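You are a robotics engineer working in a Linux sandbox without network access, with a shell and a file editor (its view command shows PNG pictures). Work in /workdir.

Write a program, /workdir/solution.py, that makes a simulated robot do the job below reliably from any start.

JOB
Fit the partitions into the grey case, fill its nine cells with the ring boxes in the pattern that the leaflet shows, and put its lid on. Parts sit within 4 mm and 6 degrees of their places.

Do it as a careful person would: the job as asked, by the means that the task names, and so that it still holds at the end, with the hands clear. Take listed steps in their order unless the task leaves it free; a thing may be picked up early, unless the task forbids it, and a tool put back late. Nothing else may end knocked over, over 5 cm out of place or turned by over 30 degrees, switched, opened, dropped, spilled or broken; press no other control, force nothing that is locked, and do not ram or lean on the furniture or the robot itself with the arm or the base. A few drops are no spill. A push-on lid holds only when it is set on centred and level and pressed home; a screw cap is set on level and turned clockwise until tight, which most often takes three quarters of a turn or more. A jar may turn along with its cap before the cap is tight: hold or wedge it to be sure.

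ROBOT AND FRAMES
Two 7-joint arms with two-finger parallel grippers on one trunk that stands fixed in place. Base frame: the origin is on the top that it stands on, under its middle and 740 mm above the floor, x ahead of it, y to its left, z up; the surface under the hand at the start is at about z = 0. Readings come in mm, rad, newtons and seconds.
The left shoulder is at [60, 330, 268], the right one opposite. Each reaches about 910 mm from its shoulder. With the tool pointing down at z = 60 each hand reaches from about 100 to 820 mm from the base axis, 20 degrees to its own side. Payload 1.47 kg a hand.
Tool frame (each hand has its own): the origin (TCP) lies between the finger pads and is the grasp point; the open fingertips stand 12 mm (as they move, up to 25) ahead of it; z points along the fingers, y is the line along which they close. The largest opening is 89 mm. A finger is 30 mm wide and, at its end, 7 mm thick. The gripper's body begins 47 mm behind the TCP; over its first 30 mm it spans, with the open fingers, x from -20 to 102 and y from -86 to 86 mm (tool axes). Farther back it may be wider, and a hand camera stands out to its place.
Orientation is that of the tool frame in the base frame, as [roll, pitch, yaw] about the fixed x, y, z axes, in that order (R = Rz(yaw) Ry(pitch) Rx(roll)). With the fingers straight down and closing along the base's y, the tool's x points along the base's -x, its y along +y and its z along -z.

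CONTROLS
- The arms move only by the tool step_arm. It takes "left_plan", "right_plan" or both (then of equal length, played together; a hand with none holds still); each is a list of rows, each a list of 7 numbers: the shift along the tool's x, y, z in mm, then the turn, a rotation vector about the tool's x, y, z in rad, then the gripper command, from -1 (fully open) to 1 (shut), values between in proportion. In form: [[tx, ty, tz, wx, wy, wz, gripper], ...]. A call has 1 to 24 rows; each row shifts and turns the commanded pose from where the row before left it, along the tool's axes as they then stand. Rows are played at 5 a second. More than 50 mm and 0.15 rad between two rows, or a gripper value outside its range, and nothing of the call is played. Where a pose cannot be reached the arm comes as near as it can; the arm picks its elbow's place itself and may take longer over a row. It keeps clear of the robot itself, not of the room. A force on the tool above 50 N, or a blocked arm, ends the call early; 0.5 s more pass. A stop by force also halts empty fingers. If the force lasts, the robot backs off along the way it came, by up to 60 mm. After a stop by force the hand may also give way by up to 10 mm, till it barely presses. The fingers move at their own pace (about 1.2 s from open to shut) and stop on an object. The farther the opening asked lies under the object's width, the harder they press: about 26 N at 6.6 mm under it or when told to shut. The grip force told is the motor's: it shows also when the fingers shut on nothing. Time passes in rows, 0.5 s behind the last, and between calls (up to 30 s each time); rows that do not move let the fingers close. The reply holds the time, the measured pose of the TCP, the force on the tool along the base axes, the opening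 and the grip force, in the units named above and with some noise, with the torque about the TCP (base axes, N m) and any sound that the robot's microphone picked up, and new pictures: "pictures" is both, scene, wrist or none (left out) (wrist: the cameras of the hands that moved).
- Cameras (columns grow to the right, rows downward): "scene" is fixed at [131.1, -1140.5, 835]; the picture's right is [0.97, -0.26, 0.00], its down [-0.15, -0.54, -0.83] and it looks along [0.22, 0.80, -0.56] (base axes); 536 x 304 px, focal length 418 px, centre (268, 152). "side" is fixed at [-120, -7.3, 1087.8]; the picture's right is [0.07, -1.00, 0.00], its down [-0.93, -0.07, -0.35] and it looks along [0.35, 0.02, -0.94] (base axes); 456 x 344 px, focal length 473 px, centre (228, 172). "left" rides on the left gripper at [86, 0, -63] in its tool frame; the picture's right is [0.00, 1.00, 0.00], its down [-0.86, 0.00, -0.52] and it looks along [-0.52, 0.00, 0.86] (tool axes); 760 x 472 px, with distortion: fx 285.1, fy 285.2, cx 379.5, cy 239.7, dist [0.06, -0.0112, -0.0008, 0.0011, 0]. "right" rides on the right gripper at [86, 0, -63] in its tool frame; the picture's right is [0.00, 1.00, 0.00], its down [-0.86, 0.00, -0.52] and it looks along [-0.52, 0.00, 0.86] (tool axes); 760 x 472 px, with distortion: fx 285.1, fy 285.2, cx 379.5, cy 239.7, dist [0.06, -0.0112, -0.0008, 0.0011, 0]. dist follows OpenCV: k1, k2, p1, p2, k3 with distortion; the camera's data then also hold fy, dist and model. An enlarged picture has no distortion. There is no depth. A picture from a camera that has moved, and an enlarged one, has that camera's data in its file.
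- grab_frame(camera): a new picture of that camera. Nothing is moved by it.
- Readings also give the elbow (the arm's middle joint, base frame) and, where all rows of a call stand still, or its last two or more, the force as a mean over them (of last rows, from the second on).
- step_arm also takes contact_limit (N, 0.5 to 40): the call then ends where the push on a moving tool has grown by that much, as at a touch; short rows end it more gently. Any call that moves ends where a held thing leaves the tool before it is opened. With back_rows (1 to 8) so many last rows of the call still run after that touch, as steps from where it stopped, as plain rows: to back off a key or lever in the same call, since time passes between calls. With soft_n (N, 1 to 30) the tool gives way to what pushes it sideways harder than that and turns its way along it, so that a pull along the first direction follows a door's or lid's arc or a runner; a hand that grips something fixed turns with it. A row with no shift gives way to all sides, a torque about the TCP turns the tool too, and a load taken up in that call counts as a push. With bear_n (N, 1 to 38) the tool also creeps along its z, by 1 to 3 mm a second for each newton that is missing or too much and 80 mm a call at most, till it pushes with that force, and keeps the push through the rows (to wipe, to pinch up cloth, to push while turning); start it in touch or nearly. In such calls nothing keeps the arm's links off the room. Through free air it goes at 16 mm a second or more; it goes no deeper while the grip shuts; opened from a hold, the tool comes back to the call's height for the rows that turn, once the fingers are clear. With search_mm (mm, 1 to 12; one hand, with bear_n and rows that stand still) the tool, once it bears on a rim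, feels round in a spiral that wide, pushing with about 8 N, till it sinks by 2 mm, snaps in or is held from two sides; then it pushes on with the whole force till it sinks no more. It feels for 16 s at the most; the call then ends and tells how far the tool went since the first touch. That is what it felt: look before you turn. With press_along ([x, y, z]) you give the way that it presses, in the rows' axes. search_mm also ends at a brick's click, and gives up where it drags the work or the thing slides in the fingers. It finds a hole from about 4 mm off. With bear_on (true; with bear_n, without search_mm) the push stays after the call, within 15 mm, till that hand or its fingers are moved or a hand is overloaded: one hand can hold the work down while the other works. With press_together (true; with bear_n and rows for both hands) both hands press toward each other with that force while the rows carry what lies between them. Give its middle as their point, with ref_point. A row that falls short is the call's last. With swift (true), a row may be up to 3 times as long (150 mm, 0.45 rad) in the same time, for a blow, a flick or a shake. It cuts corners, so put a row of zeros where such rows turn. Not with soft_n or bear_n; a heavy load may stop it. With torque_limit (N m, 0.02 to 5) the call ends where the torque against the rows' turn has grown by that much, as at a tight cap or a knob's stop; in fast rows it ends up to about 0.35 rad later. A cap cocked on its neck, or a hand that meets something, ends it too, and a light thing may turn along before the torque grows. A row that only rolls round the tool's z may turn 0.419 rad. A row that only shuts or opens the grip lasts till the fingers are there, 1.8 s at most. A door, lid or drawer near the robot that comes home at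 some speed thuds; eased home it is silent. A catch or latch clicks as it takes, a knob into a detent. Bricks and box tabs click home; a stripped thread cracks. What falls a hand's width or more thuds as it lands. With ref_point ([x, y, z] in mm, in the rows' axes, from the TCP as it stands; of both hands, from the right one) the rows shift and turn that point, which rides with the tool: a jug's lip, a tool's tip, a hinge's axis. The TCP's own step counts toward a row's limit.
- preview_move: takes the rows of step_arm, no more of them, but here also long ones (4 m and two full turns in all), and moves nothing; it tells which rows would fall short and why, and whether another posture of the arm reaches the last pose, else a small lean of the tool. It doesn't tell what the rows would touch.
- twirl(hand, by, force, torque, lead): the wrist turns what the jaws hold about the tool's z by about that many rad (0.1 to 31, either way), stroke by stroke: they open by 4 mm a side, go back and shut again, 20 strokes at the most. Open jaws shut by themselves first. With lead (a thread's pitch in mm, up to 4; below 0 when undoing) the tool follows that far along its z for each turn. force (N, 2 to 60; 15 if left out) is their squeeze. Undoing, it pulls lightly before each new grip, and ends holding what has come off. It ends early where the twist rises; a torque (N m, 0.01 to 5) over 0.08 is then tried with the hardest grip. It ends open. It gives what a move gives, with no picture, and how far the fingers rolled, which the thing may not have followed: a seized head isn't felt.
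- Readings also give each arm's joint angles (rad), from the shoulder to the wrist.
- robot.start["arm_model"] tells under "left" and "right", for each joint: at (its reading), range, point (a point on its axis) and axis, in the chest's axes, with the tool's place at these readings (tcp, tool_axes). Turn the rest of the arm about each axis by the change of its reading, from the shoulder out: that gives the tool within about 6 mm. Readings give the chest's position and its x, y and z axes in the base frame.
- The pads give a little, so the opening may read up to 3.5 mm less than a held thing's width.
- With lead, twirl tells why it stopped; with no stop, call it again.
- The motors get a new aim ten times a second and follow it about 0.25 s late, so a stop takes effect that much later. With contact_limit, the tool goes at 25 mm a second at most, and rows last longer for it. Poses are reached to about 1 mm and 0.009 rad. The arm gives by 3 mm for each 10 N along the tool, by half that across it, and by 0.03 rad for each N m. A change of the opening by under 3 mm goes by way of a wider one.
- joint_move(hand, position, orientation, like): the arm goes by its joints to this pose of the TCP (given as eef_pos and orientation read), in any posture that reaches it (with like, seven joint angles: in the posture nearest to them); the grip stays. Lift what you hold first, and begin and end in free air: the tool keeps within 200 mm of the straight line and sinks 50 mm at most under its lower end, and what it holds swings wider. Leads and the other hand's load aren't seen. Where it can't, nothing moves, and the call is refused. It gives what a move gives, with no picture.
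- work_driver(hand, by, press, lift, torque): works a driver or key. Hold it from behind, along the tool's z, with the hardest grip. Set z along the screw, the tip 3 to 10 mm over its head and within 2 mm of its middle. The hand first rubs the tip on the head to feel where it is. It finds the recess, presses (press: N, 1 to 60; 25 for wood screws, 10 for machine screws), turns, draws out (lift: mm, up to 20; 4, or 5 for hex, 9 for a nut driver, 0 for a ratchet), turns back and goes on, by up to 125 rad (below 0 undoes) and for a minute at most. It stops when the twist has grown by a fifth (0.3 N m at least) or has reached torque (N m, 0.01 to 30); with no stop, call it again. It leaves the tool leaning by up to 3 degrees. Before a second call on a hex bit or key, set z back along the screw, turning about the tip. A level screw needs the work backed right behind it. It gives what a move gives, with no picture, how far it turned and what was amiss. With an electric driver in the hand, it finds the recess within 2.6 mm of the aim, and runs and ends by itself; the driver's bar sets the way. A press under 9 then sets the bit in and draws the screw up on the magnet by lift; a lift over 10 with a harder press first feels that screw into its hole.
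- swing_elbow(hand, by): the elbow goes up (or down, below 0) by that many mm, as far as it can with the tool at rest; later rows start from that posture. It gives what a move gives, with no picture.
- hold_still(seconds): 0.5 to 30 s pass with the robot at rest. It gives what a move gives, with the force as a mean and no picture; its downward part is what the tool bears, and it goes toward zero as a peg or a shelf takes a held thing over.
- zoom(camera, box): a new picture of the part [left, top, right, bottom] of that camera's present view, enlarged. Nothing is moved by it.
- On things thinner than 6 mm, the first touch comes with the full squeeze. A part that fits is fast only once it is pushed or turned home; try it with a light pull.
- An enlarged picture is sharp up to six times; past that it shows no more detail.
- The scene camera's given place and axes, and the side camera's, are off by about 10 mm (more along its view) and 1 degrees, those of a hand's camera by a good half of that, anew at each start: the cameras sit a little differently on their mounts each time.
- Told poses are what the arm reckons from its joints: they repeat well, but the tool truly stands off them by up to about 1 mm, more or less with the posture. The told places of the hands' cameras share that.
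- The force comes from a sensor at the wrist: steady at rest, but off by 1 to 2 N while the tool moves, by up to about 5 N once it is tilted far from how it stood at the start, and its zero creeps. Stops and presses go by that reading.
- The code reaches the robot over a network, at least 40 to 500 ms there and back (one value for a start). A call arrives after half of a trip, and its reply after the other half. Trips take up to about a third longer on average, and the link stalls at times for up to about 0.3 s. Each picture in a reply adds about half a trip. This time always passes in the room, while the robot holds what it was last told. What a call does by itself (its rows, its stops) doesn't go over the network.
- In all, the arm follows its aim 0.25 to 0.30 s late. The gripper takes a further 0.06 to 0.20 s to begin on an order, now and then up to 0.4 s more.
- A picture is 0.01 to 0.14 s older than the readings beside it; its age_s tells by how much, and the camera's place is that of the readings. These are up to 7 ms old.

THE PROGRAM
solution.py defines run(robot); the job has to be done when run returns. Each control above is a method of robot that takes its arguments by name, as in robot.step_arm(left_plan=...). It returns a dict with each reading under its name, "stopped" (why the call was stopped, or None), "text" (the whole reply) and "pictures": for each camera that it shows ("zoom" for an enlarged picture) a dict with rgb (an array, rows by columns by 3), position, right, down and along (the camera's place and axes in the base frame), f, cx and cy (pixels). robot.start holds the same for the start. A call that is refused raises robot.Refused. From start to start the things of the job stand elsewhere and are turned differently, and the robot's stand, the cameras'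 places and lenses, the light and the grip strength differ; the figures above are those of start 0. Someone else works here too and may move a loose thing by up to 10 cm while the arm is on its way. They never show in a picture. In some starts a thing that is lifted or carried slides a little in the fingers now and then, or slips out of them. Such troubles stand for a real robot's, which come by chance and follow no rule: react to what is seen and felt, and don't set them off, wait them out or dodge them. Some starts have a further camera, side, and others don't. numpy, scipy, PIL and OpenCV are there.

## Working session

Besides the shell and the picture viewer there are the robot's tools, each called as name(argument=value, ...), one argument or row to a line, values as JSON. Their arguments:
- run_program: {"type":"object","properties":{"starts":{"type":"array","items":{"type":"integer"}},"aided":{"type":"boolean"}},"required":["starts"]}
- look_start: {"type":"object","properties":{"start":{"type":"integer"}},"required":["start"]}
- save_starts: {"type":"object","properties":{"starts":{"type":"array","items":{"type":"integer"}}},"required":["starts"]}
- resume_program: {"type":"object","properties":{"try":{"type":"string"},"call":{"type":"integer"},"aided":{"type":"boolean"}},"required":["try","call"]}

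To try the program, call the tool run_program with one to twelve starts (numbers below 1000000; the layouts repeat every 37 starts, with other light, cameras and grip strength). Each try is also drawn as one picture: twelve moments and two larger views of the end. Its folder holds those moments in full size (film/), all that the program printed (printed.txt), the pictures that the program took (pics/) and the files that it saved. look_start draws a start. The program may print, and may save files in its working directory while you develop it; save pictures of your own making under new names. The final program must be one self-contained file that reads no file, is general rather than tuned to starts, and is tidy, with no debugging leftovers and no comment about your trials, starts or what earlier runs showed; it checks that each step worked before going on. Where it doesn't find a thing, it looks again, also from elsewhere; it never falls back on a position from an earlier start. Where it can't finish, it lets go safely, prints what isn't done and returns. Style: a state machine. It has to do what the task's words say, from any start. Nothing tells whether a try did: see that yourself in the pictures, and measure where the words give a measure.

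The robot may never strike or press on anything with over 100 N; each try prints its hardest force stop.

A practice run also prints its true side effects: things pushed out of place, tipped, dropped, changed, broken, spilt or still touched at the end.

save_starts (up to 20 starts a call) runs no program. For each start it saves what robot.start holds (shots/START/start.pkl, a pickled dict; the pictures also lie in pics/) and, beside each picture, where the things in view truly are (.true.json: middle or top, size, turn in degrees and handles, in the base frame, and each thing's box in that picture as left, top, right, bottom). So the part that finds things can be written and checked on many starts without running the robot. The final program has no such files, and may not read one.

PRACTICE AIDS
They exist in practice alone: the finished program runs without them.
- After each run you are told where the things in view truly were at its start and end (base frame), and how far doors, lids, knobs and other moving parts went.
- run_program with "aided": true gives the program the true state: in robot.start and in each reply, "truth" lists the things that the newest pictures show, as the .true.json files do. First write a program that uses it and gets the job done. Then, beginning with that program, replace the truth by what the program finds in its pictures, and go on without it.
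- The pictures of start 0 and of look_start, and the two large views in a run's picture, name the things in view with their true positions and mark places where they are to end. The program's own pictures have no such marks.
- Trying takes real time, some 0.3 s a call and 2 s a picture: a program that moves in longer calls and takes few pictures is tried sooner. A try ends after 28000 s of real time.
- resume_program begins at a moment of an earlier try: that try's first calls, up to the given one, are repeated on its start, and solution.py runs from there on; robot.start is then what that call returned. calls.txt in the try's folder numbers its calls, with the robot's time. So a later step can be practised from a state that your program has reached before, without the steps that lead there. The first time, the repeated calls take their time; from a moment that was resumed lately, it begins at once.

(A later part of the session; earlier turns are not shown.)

View /workdir/tmp/h.png

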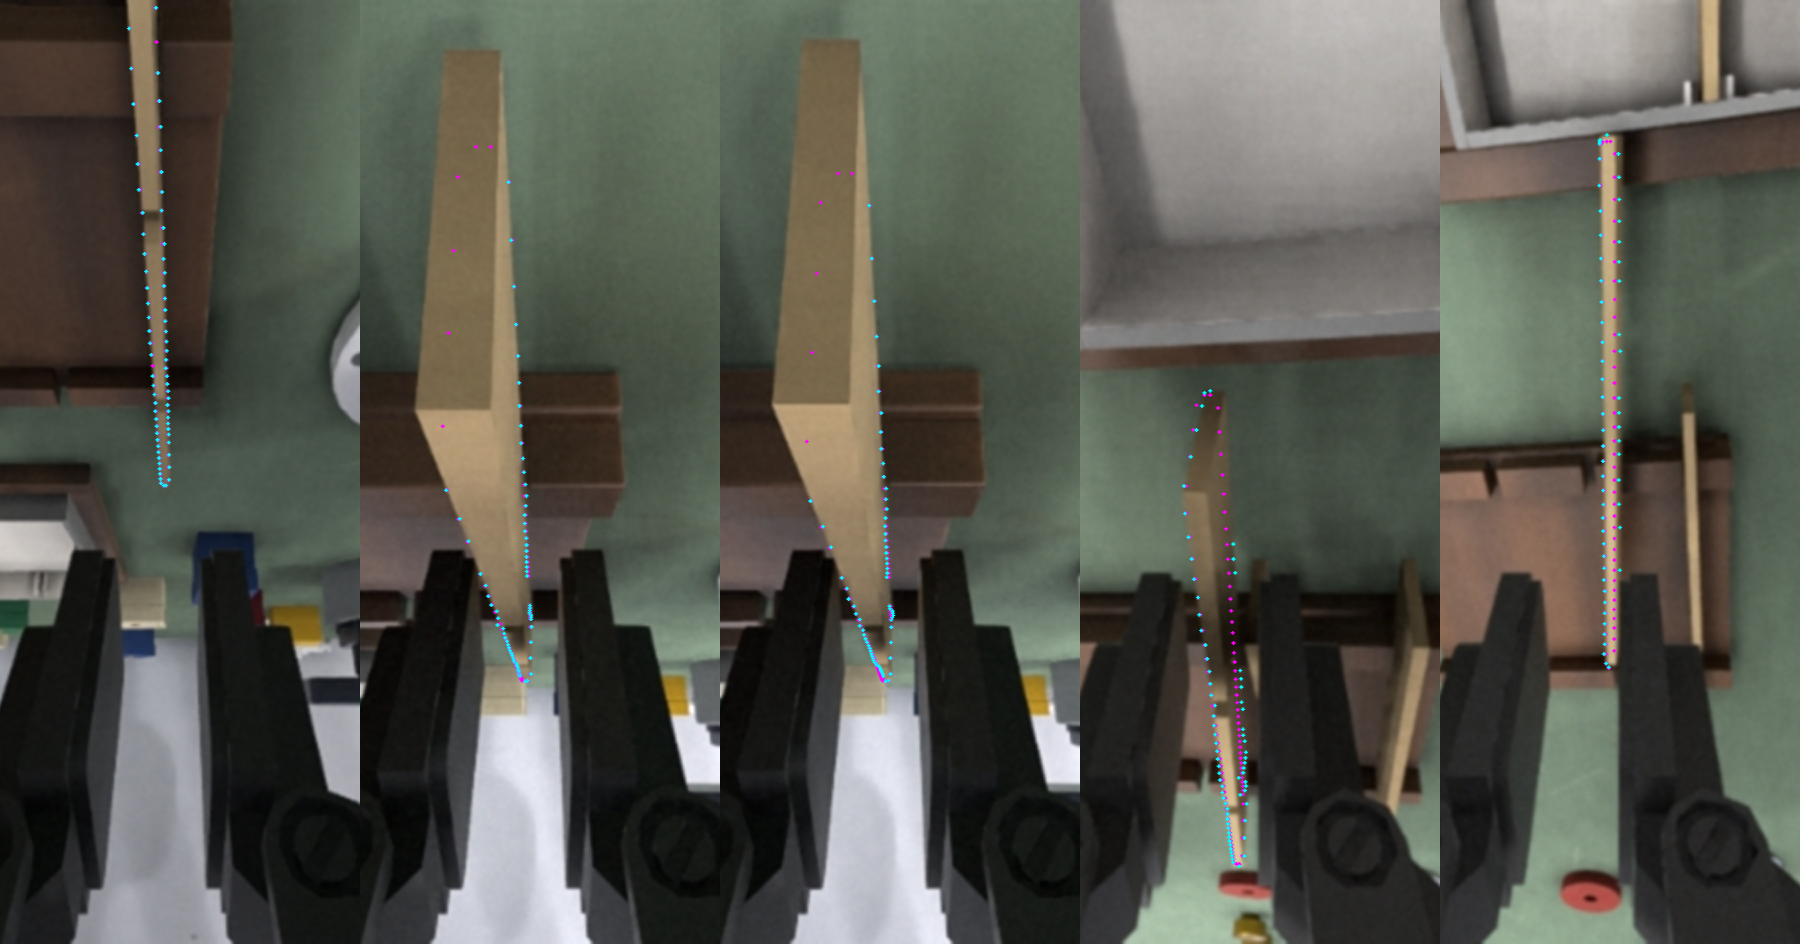

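```bash
cd /workdir && ls && wc -l src/* && cat mkdev.sh mkfinal.sh mkstage.sh tools.py && ls runs | tail -20
```

```text
dev.py
e1.py
e2.py
e3.py
e4.py
e5.py
e6.py
e7.py
e8.py
fake.py
mk.sh
mk2.sh
mk3.sh
mkdev.sh
mkexp.sh
mkfinal.sh
mkresume.py
mkstage.sh
mont.py
pics
rep.sh
rep2.sh
runs
shots
solution.py
src
stage.py
start0
t1.py
t_a.py
t_b.py
t_b2.py
t_box.py
t_c.py
t_cal.py
t_case.py
t_d.py
t_e.py
t_f.py
t_flat.py
t_guard.py
t_h.py
t_hp.py
t_ik.py
t_m.py
t_m2.py
t_meas.py
t_p12.py
t_plan.py
t_route.py
t_route2.py
t_sk.py
t_track.py
t_track2.py
tail.py
tmp
tools.py
xlib.py
   114 src/a_geom.py
    94 src/b_kin.py
   182 src/c_room.py
   103 src/d_arm.py
   210 src/e_parts.py
   136 src/f_plan.py
   153 src/g_view.py
   155 src/h_fit.py
    78 src/i_see.py
    78 src/j_boxes.py
   104 src/k_flat.py
    57 src/k_loose.py
    81 src/l_survey.py
   538 src/m_job.py
  2083 total
#!/bin/bash
cd /workdir; cat src/[a-m]_*.py tail.py > solution.py; python -m pyflakes solution.py 2>/dev/null; python -c "import ast;ast.parse(open('solution.py').read())"
#!/bin/bash
cd /workdir; cat src/[a-m]_*.py > solution.py; python -c "import ast;ast.parse(open('solution.py').read())"
#!/bin/bash
# mkstage.sh KINDS STOP REACH SEED
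cd /workdir; ./mkdev.sh; cat stage.py >> solution.py; echo "STAGE_KINDS, STOP_AFTER, REACH, SEED = $1, $2, $3, $4" >> solution.py
import pickle, json, glob, numpy as np, cv2
def load(i):
    s=pickle.load(open(f'/workdir/shots/{i}/start.pkl','rb'))
    th={}
    T=[]
    for f in glob.glob(f'/workdir/shots/{i}/pics/*.true.json'):
        for t in json.load(open(f))['things']:
            k=(t['name'],tuple(t['centre']))
            if k not in th:
                th[k]=t; T.append(t)
    return s,T
def save(name,rgb):
    cv2.imwrite('/workdir/tmp/'+name, cv2.cvtColor(np.ascontiguousarray(rgb),cv2.COLOR_RGB2BGR))
def proj(cam,P):
    P=np.asarray(P,float); d=P-np.asarray(cam['position'])
    z=d@np.asarray(cam['along']); z=np.where(z<1,np.nan,z)
    x=d@np.asarray(cam['right'])/z; y=d@np.asarray(cam['down'])/z
    if 'dist' in cam:
        k1,k2,p1,p2,k3=cam['dist']; r2=x*x+y*y; r2=np.where(r2>3.2,np.nan,r2); k=1+k1*r2+k2*r2**2+k3*r2**3
        x,y=x*k+2*p1*x*y+p2*(r2+2*x*x), y*k+p1*(r2+2*y*y)+2*p2*x*y
    return np.stack([cam['f']*x+cam['cx'],cam.get('fy',cam['f'])*y+cam['cy']],-1)
def warp(cam,O,U,V,w,h):
    u,v=np.meshgrid(np.arange(w),np.arange(h))
    P=np.asarray(O)+u[...,None]*np.asarray(U)+v[...,None]*np.asarray(V)
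    q=np.nan_to_num(proj(cam,P),nan=-10).astype(np.float32)
    return cv2.remap(cam['rgb'],q[...,0],q[...,1],cv2.INTER_CUBIC)
def pic(path):
    c=json.load(open(path+'.json')); c['rgb']=cv2.cvtColor(cv2.imread(path+'.png'),cv2.COLOR_BGR2RGB)
    for k in ('position','right','down','along'): c[k]=np.array(c[k])
    return c
def runlog(run):
    import os
    d='/workdir/runs/'+run
    L=pickle.load(open(d+'/log.pkl','rb'))
    F=[(f[:-5],json.load(open(f))) for f in sorted(glob.glob(d+'/pics/*.json')) if 'true' not in f and not os.path.basename(f).startswith('000')]
    F=[f for f in F if 'zoom' not in f[0]]
    assert len(F)==len(L),(len(F),len(L))
    for r,(f,j) in zip(L,F): r['file']=f
    return L
def src(*names,g=None):
    for f in sorted(glob.glob('/workdir/src/*.py')):
        if f.split('/')[-1][0] in names[0]: exec(compile(open(f).read(),f,'exec'),g)
def sub(f,a,b,n=1):
    s=open('/workdir/src/'+f).read(); assert s.count(a)>=1,(f,a); assert n==0 or s.count(a)==n,(f,a,s.count(a)); open('/workdir/src/'+f,'w').write(s.replace(a,b))
025_start190
025_start193
025_start194
025_start195
025_start196
025_start197
025_start198
025_start199
025_start202
025_start203
026_start194
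027_start194
028_start194
029_start194
030_start198
031_start198
032_start0
032_start16
032_start20
032_start6
```

```bash
cd /workdir && cat src/m_job.py
```

```text
# ---------------------------------------------------------------- the job

ALL_ROUND = np.radians(np.arange(0, 360, 45))
CLEARANCE = 9.0
BARRED = 12  # a pick that the robot's guard forbids counts as so many failures
IN_HOLDER = np.array([3.0, 3.0, 1.5, 0.004, 0.004, 0.01])


class Job:
    """The state machine. Each state is a method that gives the next one; after a Trouble, recover takes over."""

    def __init__(self, robot):
        readings = dict(robot.start)
        self.robot = robot
        self.arms = [Arm(robot, name, readings) for name in ("right", "left")]  # the one in use comes first
        self.table = Table()
        self.survey = None
        self.room_views = []
        self.sighting = None  # a view, and the place in it of what may be a fallen part
        self.seat, self.transfer = None, None
        self.held = None  # the pose of the part in the hand, in the tool frame
        self.shunned = []
        self.troubles = 0

    def run(self):
        state = self.find_case
        while state is not None:
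            try:
                state = state()
            except Exception as trouble:
                print(f"{state.__name__}: {trouble}")
                self.troubles += 1
                state = self.recover if self.troubles < 40 else self.finish
                if self.troubles > 43:
                    break
        left = [str(seat) for seat in self.table.seats if seat.part is None]
        print("Not done: " + "; ".join(left) if left else "The case is packed and its lid is on.")

    # ------------------------------------------------------------ what the states use

    @property
    def arm(self):
        return self.arms[0]

    def use(self, arm):
        """Gets the other arm out of the way."""
        self.arms.sort(key=lambda other: other is not arm)
        self.park(self.arms[1])

    def park(self, arm):
        if np.abs(arm.joints - arm.parking).max() > 0.3:
            self.travel(arm, arm.parking)

    def travel(self, arm, joints):
        carried = self.transfer.part if len(arm.load) else None
        for retry in range(4):
            space = space_for(arm, self.arms[self.arm is arm], self.table, without=carried)
            way = space.route(arm.joints, joints, retry) or []
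            try:
                for leg in [leg for a, b in zip([arm.joints] + way, way) for leg in arm.legs(a, b)]:
                    if not arm.joint_move(leg):
                        raise Trouble(f"the {arm.name} arm was stopped on its way")
                    if np.abs(arm.joints - leg).max() > 0.5:
                        break
            except self.robot.Refused:
                continue
            if apart(arm.pose, arm.chain.tool(joints))[0] < 10:
                return
        raise Trouble(f"no way was found for the {arm.name} arm")

    def look(self, arm=None):
        arm = arm or self.arm
        return View(self.robot.grab_frame(camera=arm.name)["pictures"][arm.name], arm)

    def look_round(self, arm, point, height):
        """Views of the point from up to four sides."""
        views = []
        for yaw, aside, higher in ((0, -85, 25), (0, 85, 25), (math.pi / 2, 0, 0), (-math.pi / 2, 0, 0)):
            yaws = yaw + np.array([0, -0.35, 0.35])
            _, joints = viewpoint(arm, self.arms[self.arm is arm], self.table, point, height + higher, yaws, aside)
            if joints is not None:
                self.use(arm)
                self.travel(arm, joints)
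                views.append(self.look())
        return views

    def look_from_above(self, point, heights=(240, 170, 320), arms=None):
        """A view of the point by the arm that gets there more easily; None if neither does."""
        best = math.inf, None, None
        for (rank, height), (arm, other) in itertools.product(enumerate(heights), itertools.permutations(self.arms)):
            extra = 1.5 * rank + 2 * (arm is not self.arm)
            if arm in (arms or self.calibrated) and best[0] > extra + 1:
                cost, joints = viewpoint(arm, other, self.table, point, height, ALL_ROUND)
                best = min(best, (cost + extra, arm, joints), key=lambda option: option[0])
        if best[1] is None:
            return None
        self.use(best[1])
        self.travel(*best[1:])
        return self.look()

    @property
    def calibrated(self):
        return [arm for arm in self.arms if arm.calibrated]

    def note_room(self, views):
        """Finds the walls and the leaflet; views of a calibrated camera count for more."""
        self.room_views += views
        doubt = [0 if view.arm.calibrated else 1 for view in self.room_views]
        self.table.reach = np.max([table_reach(view) - 20 * less for view, less in zip(self.room_views, doubt)], 0)
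        feet = [(*find_leaflet(view, self.table.reach[0]), less) for view, less in zip(self.room_views, doubt)]
        self.table.leaflet = max(feet, key=lambda foot: foot[0] * (1 - 0.15 * foot[2]))[1]
        for arm in self.arms:
            arm.choose_parking(self.table.walls())

    def note_parts(self, view, kinds=tuple(HALF)):
        self.survey.note(view)
        self.table.reach = np.maximum(self.table.reach, table_reach(view))
        found = parts_in(view, self.table, view.eye, min(520, 1.5 * view.eye[2]), kinds)
        self.table.note(found)
        return found

    def note_case(self, view, blocks=()):
        """Measures the case anew where enough of its rim shows; its holder leaves it little play."""
        tall = [block for part in self.table.parts if part.kind == "box" for block in part.blocks]
        fit = Fit([view], case_edges, view.arm.case, IN_HOLDER, (6, 3, 2), tall + list(blocks))
        if fit.quality(25) > 0.6:
            self.table.set_case(levelled(fit.pose @ pose(UP * CASE_RIM), 0))
        return fit.quality(25) > 0.6

    def measure(self, view, part):
        """The pose of a part that should stand where it was last seen, or None."""
        if part.kind == "box" and tilt_of(part.pose) > 0.15:
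            place = fit_held_box(view, part.colour, part.pose, (2, 2, 2, 0.03, 0.03, 0.03))
        elif part.kind == "box":
            found = [box for box in find_boxes(view, Sheet(part.pose[:3, 3] * (1, 1, 0), 35, 1.5), part.pose[2, 3])
                     if box.colour == part.colour and apart(box.pose, part.pose)[0] < 25]
            if not found:
                return None
            place = resting(view, found[0].pose, part.half, part.half[2] + CASE_FLOOR * self.table.in_case(part.pose[:3, 3]))
        elif part.kind == "lid":
            place = fit_lid(view, part.pose, (5, 5, 5, 0.03, 0.03, 0.03))
            place = None if place is None else resting(view, place, part.half, part.half[2])
        else:
            place = fit_partition(view, part.kind, part.pose, (4, 3, 0, 0, 0, 0.02))
        return None if place is None else turned_like(place, part.pose)

    def measure_held(self, view):
        """The pose of the part in the hand: it can have slid along the pads and turned between them."""
        part, expected = self.transfer.part, view.tool @ self.held
        closing = np.abs(view.tool[:3, 1] @ expected[:3, :3]) > 0.7
        loose = np.r_[np.where(closing, 1.0, 4.0), np.where(closing, 0.06, 0.012)]
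        if part.kind == "box":
            return fit_held_box(view, part.colour, expected, loose)
        if part.kind == "lid":
            return fit_lid(view, expected, loose)
        return fit_partition(view, part.kind, expected, (4, 1, 0, 0, 0, 0.015))

    def plan(self, parts, goal):
        """The best transfer of one of the parts, or None."""
        best = None
        for part in parts:
            best = direct_transfer(self.arms, self.table, part, goal, self.shunned, best.cost if best else math.inf) or best
        for part in parts:
            if best is None and part.kind in NOTCH and tilt_of(part.pose) > 0.4:
                best = handed_transfer(self.arms, self.table, part, goal, self.shunned)
        return best

    @property
    def gripping(self):
        return abs(self.arm.width - self.transfer.grasp.width + 0.5) < min(4.0, 0.6 * self.transfer.grasp.width)

    def check_grip(self):
        if not self.gripping:
            raise Trouble(f"the {self.transfer.part} is not between the fingers")

    def lose(self, part):
        self.survey.suspect(part.pose[:3, 3])
        self.table.forget(part)
        for seat in self.table.seats:
            seat.searches *= not seat.takes(part)

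    def take_hold(self):
        self.held = self.transfer.grasp.squared(inverse(self.arm.pose) @ self.transfer.part.pose)
        self.arm.load = moved_balls(self.held, block_balls(self.transfer.part.half))

    def goal(self):
        """Where the part in the hand is to go, by the newest measure of the case."""
        return turned_like(self.table.case @ self.seat.local, self.transfer.goal)

    def tool_for(self, place):
        return place @ inverse(self.held)

    def lower(self, *places, limit):
        """Takes the held part through the poses and on till it is felt to stand; tells how high above the last it is."""
        self.arm.glide(*map(self.tool_for, places), self.tool_for(raised(places[-1], -12)), step=4, contact_limit=limit)
        self.check_grip()
        return (self.arm.pose @ self.held)[2, 3] - places[-1][2, 3]

    def let_go(self):
        arm, transfer = self.arm, self.transfer
        if self.held is not None:
            transfer.part.pose = arm.pose @ self.held
        self.held, arm.load = None, arm.load[:0]
        arm.grip(transfer.grasp.release)
        arm.glide(raised(arm.aim, 60), step=15)

    def in_place(self, seat, place):
        off = inverse(self.table.case @ seat.local) @ turned_like(place, self.table.case @ seat.local)
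        slack = 1 + 0.08 * min(seat.tries, 4)
        height, tilt = {"box": (3.0, 0.07), "lid": (3.0, 0.03)}.get(seat.kind, (4.0, 0.045))
        return (np.linalg.norm(off[:2, 3]) < 2.7 * slack and abs(off[2, 3]) < height * slack
                and abs(yaw_of(off)) < 0.075 * slack and tilt_of(off) < tilt * slack)

    # ------------------------------------------------------------ states: getting to know the table

    def find_case(self):
        views = [View(self.robot.start["pictures"][arm.name], arm) for arm in self.arms]
        self.note_room(views)
        fit = find_case(views, least=45)
        for x, y in ((330, 0), (330, 300), (330, -250), (330, 520), (520, 150), (150, 150)):
            if fit is None:
                view = self.look_from_above(np.array([x, y, 0.0]), (360, 420), self.arms)
                if view is not None:
                    self.note_room([view])
                    fit = find_case([view])
        if fit is None:
            print("The case was not found.")
            return self.finish
        self.table.set_case(fit.start)
        self.survey = Survey(self.table)
        return self.calibrate

    def calibrate(self):
        """Each camera looks at the case from several sides to learn how it truly sits on its hand."""
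        for arm in [arm for arm in self.arms if not arm.calibrated]:
            views = self.look_round(arm, self.table.case[:3, 3] + UP * CASE_RIM, 235)
            fits = [fit for fit in (find_case([view]) for view in views) if fit is not None]
            if len(fits) >= 3 - (self.troubles > 2):
                joint = calibrate(fits)
                arm.calibrated = joint.quality(150) > 0.7
                if arm.calibrated:
                    arm.case = joint.pose
                    self.table.set_case(joint.pose)
                    self.note_room(views[:2])
                    for view in views:
                        self.note_parts(view)
                else:
                    arm.mount_error = np.zeros(6)
        if not self.calibrated:
            raise Trouble("no camera got enough views of the case")
        return self.choose

    def search(self):
        self.seat.searches += 1
        view = self.look_from_above(self.survey.next_spot(self.seat))
        if view is None:
            return self.choose
        self.note_parts(view, ("box", "lid") if self.survey.disturbed else tuple(HALF))
        if self.survey.disturbed and self.seat.kind != "lid" and self.table.missing(self.seat):
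            self.sighting = view, spot_fallen(view, self.table, Part(self.seat.kind, None, self.seat.colour))
            return self.choose if self.sighting[1] is None else self.examine
        return self.choose

    def examine(self):
        """Looks at a fallen part from several sides to learn how it lies."""
        (view, rough), part = self.sighting, Part(self.seat.kind, None, self.seat.colour)
        views = [view] + self.look_round(view.arm, rough[:3, 3], 180)
        for view in views[1:]:
            self.note_parts(view, ("box",))
        if len(views) > 1 and self.table.missing(self.seat):
            part.pose = fit_fallen(views, self.table, part, rough)
            self.table.parts += [] if part.pose is None else [part]
        return self.choose

    # ------------------------------------------------------------ states: one part

    def choose(self):
        """Plans the next part in the leaflet's order; one that makes trouble waits for the others of its kind."""
        open_seats = [seat for seat in self.table.seats if seat.part is None]
        stage = [seat for seat in open_seats if seat.kind == open_seats[0].kind and seat.tries < 10 and seat.searches < 14]
        for self.seat in sorted(stage, key=lambda seat: seat.tries // 3):
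            self.transfer, goal = None, self.table.case @ self.seat.local
            loose = self.table.loose(self.seat)
            near = [part for part in loose if apart(part.pose, goal)[0] < 28]
            if near and self.in_place(self.seat, near[0].pose):
                self.seat.part = near[0]
                return self.choose
            if self.table.missing(self.seat) and self.seat.searches < 3:
                return self.search
            fallen = [part for part in loose if tilt_of(part.pose) > 0.15]
            self.transfer = self.plan(near, goal) if near else self.plan(fallen, goal) or self.plan(loose, goal)
            if self.transfer:
                return self.inspect if self.seat.kind == "lid" else self.pinch_up if self.transfer.onward else self.approach
            if self.seat.searches < 3:
                return self.search
        return self.search if stage else self.finish

    def inspect(self):
        """Before the lid goes on: are all nine boxes still in their places?"""
        self.use(self.transfer.arm)
        unchecked = [seat for seat in self.table.seats if seat.kind == "box"]
        for height in (170, 230):
            view = self.look_from_above(self.table.case[:3, 3] + UP * CASE_RIM, (height, 290), [self.arm]) if unchecked else None
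            if view is not None:
                self.note_case(view)
                for seat in list(unchecked):
                    place = self.measure(view, seat.part)
                    if place is not None:
                        unchecked.remove(seat)
                        seat.part.pose = place
                        seat.part = seat.part if self.in_place(seat, place) else None
        for seat in unchecked:
            self.lose(seat.part)
        return self.approach if all(seat.part for seat in self.table.seats if seat.kind != "lid") else self.choose

    def approach(self):
        """Goes over the part and makes sure of where it and its neighbours stand."""
        transfer, part = self.transfer, self.transfer.part
        self.use(transfer.arm)
        if abs(self.arm.opening - transfer.grasp.opening) > 0.5:
            self.arm.grip(transfer.grasp.opening)
        if failures(self.shunned, *transfer.attempt) < BARRED and not self.arm.may_reach(part.pose @ transfer.grasp.local):
            self.shunned += [transfer.attempt] * BARRED
            return self.choose
        self.travel(self.arm, transfer.over_part)
        view = self.look()
        place = self.measure(view, part)
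        if place is None:
            self.lose(part)
        self.note_parts(view, ("box", "lid") if place is None else ("box",))
        if place is None:
            raise Trouble(f"the {part} is not where it was")
        part.pose, part.seen_from = place, np.linalg.norm(place[:3, 3] - view.eye)
        distance, angle = apart(place, transfer.origin)
        pick, grasp = place @ transfer.grasp.local, transfer.grasp
        if distance > 10 or angle > 0.15 or finger_gap(pick, (grasp.opening, grasp.width), self.table.things(part)) < 0.5:
            raise Trouble(f"the {part} or its neighbour stands otherwise than was thought")
        return self.reach

    def reach(self):
        """Lowers the open fingers round the part, and looks whether it is still there."""
        arm, part = self.arm, self.transfer.part
        pick = part.pose @ self.transfer.grasp.local
        if not arm.glide(withdrawn(pick, 40), pick, step=10, contact_limit=6):
            raise Trouble(f"the fingers did not get down to the {part}")
        if self.table.in_case(part.pose[:3, 3]) or tilt_of(part.pose) > 0.15:
            return self.grasp
        view = self.look()
        place = fit_held_box(view, part.colour, part.pose, (3, 3, 0, 0, 0, 0.05)) if part.kind == "box" else self.measure(view, part)
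        if place is None and self.seat.tries < 2 or place is not None and not np.allclose(apart(place, part.pose), 0, atol=(3.5, 0.1)):
            raise Trouble(f"the {part} is no longer between the fingers")
        return self.grasp

    def grasp(self):
        arm, transfer = self.arm, self.transfer
        arm.grip(0)
        if not self.gripping:
            self.lose(transfer.part)
        self.check_grip()
        transfer.origin = transfer.part.pose
        self.take_hold()
        lifted = arm.glide(raised(arm.aim, 62), step=10, contact_limit=15)
        self.check_grip()
        if not lifted:
            raise Trouble(f"the {transfer.part} did not come up freely")
        return self.carry

    def carry(self):
        self.travel(self.arm, self.transfer.over_goal)
        self.check_grip()
        return self.hand_over if self.transfer.onward else self.line_up

    def line_up(self):
        """Holds the part just over its place and measures both in one picture, till they are in line."""
        part = self.transfer.part
        height = {"box": 43, "lid": 25}.get(part.kind, CASE_RIM - CASE_FLOOR) + CLEARANCE
        for _ in range(3):
            hover = self.tool_for(raised(self.goal(), height))
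            if not self.arm.glide(hover, step=10, contact_limit=6):
                raise Trouble(f"the {part} could not be brought over its place")
            view = self.look()
            place = self.measure_held(view)
            if place is not None:
                self.held = inverse(view.tool) @ place
            part.pose = view.tool @ self.held
            if part.kind != "lid":
                self.note_case(view, part.blocks)
            if np.allclose(apart(self.tool_for(raised(self.goal(), height)), hover), 0, atol=(5, 0.06)):
                break
        return {"box": self.set_box, "lid": self.set_lid}.get(part.kind, self.set_partition)

    def set_partition(self):
        """One end goes in first, clear of its wall; pushed toward that wall, the other end clears its own.

        If an end stays up on the rim, the partition is slid along till it is felt to touch a wall."""
        half, goal = self.transfer.part.half, self.goal()
        low_end = -1 if self.seat.tries % 2 else 1

        def entry(along, height, slope):
            return goal @ pose((low_end * along, 0, height - half[2]), rot((0, low_end * slope / half[0], 0))) @ pose(UP * half[2])

        rim = CASE_RIM - CASE_FLOOR
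        gap = self.lower(entry(-1.4, rim + CLEARANCE, 4.5), entry(-1.4, rim - 1, 4.5), entry(0.7, rim - 1, 4.5),
                         entry(0.7, rim - 7, 0), entry(0, rim - 10, 0), goal, limit=8)
        for along in (4, -4):
            if 3 < gap < rim - 6:
                self.arm.glide(self.tool_for(entry(along, gap + 1, 0)), step=0.7, contact_limit=6)
                felt = (inverse(goal) @ self.arm.pose @ self.held)[0, 3] * low_end - 0.5 * np.sign(along)
                gap = self.lower(entry(felt, gap, 0), entry(felt, 0, 0), limit=10)
        return self.release if gap < rim - 6 else self.try_again

    def set_box(self):
        return self.release if self.lower(raised(self.goal(), 30), self.goal(), limit=5) < 6 else self.try_again

    def set_lid(self):
        return self.release if self.lower(raised(self.goal(), 18), self.goal(), limit=16) < 3 else self.try_again

    def try_again(self):
        """The part stopped short of its place: up again, still held, for a new look."""
        self.seat.tries += 1
        if self.seat.tries % 4 == 0:
            raise Trouble(f"the {self.transfer.part} does not go into its place")
        self.arm.glide(raised(self.arm.aim, 20), step=10)
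        return self.line_up

    def release(self):
        self.let_go()
        return self.verify

    def verify(self):
        """Looks whether the part sits in its place; if not, it is taken up again from where it is."""
        part, goal = self.transfer.part, self.goal()
        part.pose = goal
        if part.kind in ("long", "short"):
            aside = (self.table.case[:3, 3] - goal[:3, 3]) * (1, 1, 0)
            self.arm.glide(shifted(self.arm.aim, 60 * aside / np.linalg.norm(aside)), step=20)
        view = self.look()
        if part.kind != "lid":
            self.note_case(view)
        place = self.measure(view, part) if part.kind in ("box", "lid") else fit_seated_partition(view, part.kind, self.goal())
        if place is None:
            self.lose(part)
            raise Trouble(f"the {part} is not to be seen in its place")
        part.pose = place
        if not self.in_place(self.seat, place):
            raise Trouble(f"the {part} does not sit right")
        self.seat.part = part
        return self.choose

    # ------------------------------------------------------------ states: a partition that lies flat

    def pinch_up(self):
        """Feels down beside both long edges to what the partition lies on."""
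        arm, transfer = self.transfer.arm, self.transfer
        self.use(arm)
        arm.grip(transfer.grasp.opening)
        self.travel(arm, transfer.over_part)
        pick = transfer.part.pose @ transfer.grasp.local
        if arm.glide(raised(pick, 40), raised(pick, 22), step=10, contact_limit=5):
            arm.glide(raised(pick, -6), step=1.5, contact_limit=3)
        if arm.pose[2, 3] > pick[2, 3] + 2.5:
            raise Trouble(f"the fingers did not get down beside the {transfer.part}")
        return self.grasp

    def hand_over(self):
        (giver, taker), part, onward = self.arms, self.transfer.part, self.transfer.onward
        part.pose = giver.pose @ self.held
        taker.grip(30)
        self.travel(taker, onward.over_part)
        place = fit_partition(self.look(taker), part.kind, part.pose, (0, 5, 0, 0, 0, 0.06))
        part.pose = part.pose if place is None else place
        pick = part.pose @ onward.grasp.local
        if taker.glide(raised(pick, 40), pick, step=10, contact_limit=6):
            taker.grip(0)
        if not 1.2 < taker.width < 8:
            taker.grip(30)
            taker.glide(raised(taker.aim, HOVER), step=15)
            self.park(taker)
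            raise Trouble(f"the {taker.name} hand did not get hold of the {part}")
        giver.grip(40)
        giver.load = giver.load[:0]
        onward.origin, onward.over_part = onward.goal, onward.over_goal
        self.arms.reverse()
        self.transfer = onward
        self.take_hold()
        giver.glide(giver.aim @ pose((0, 0, -60)), step=15)
        self.park(giver)
        self.check_grip()
        return self.carry

    # ------------------------------------------------------------ states: trouble, and the end

    def recover(self):
        """Frees the hand: a part that is still held goes back to where it was taken from, a lost one is looked for."""
        if not self.calibrated:
            return self.calibrate if self.survey else self.find_case
        arm, transfer = self.arm, self.transfer
        if transfer is not None:
            self.seat.tries += 1
            self.shunned.append(transfer.attempt)
        if self.held is not None and arm.width < 0.4 * transfer.grasp.width:
            for point in line_points(transfer.origin[:3, 3], arm.pose[:3, 3], 80):
                self.survey.suspect(point)
            transfer.part.pose = transfer.origin
            self.lose(transfer.part)
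            self.held, arm.load = None, arm.load[:0]
        if self.held is not None:
            self.put_back()
        elif arm.pose[2, 3] < 100:
            if transfer is not None and arm.opening < transfer.grasp.width:
                arm.grip(transfer.grasp.opening)
            arm.glide(raised(arm.aim, 125 - arm.pose[2, 3]), step=15)
        return self.choose

    def put_back(self):
        arm, transfer = self.arm, self.transfer
        if np.linalg.norm((arm.pose @ self.held - transfer.origin)[:2, 3]) > 15:
            arm.glide(raised(arm.aim, max(5, 115 - arm.pose[2, 3])), step=10)
            self.travel(arm, transfer.over_part)
        self.lower(raised(transfer.origin, min(40, (arm.pose @ self.held - transfer.origin)[2, 3])), transfer.origin, limit=5)
        self.let_go()

    def finish(self):
        if self.held is not None:
            if self.troubles > 41:
                self.lower(levelled(self.arm.pose @ self.held, self.transfer.part.half[2]), limit=5)
                self.let_go()
            else:
                self.put_back()
        for arm in self.arms:
            self.park(arm)
        return None


def run(robot):
    Job(robot).run()
```

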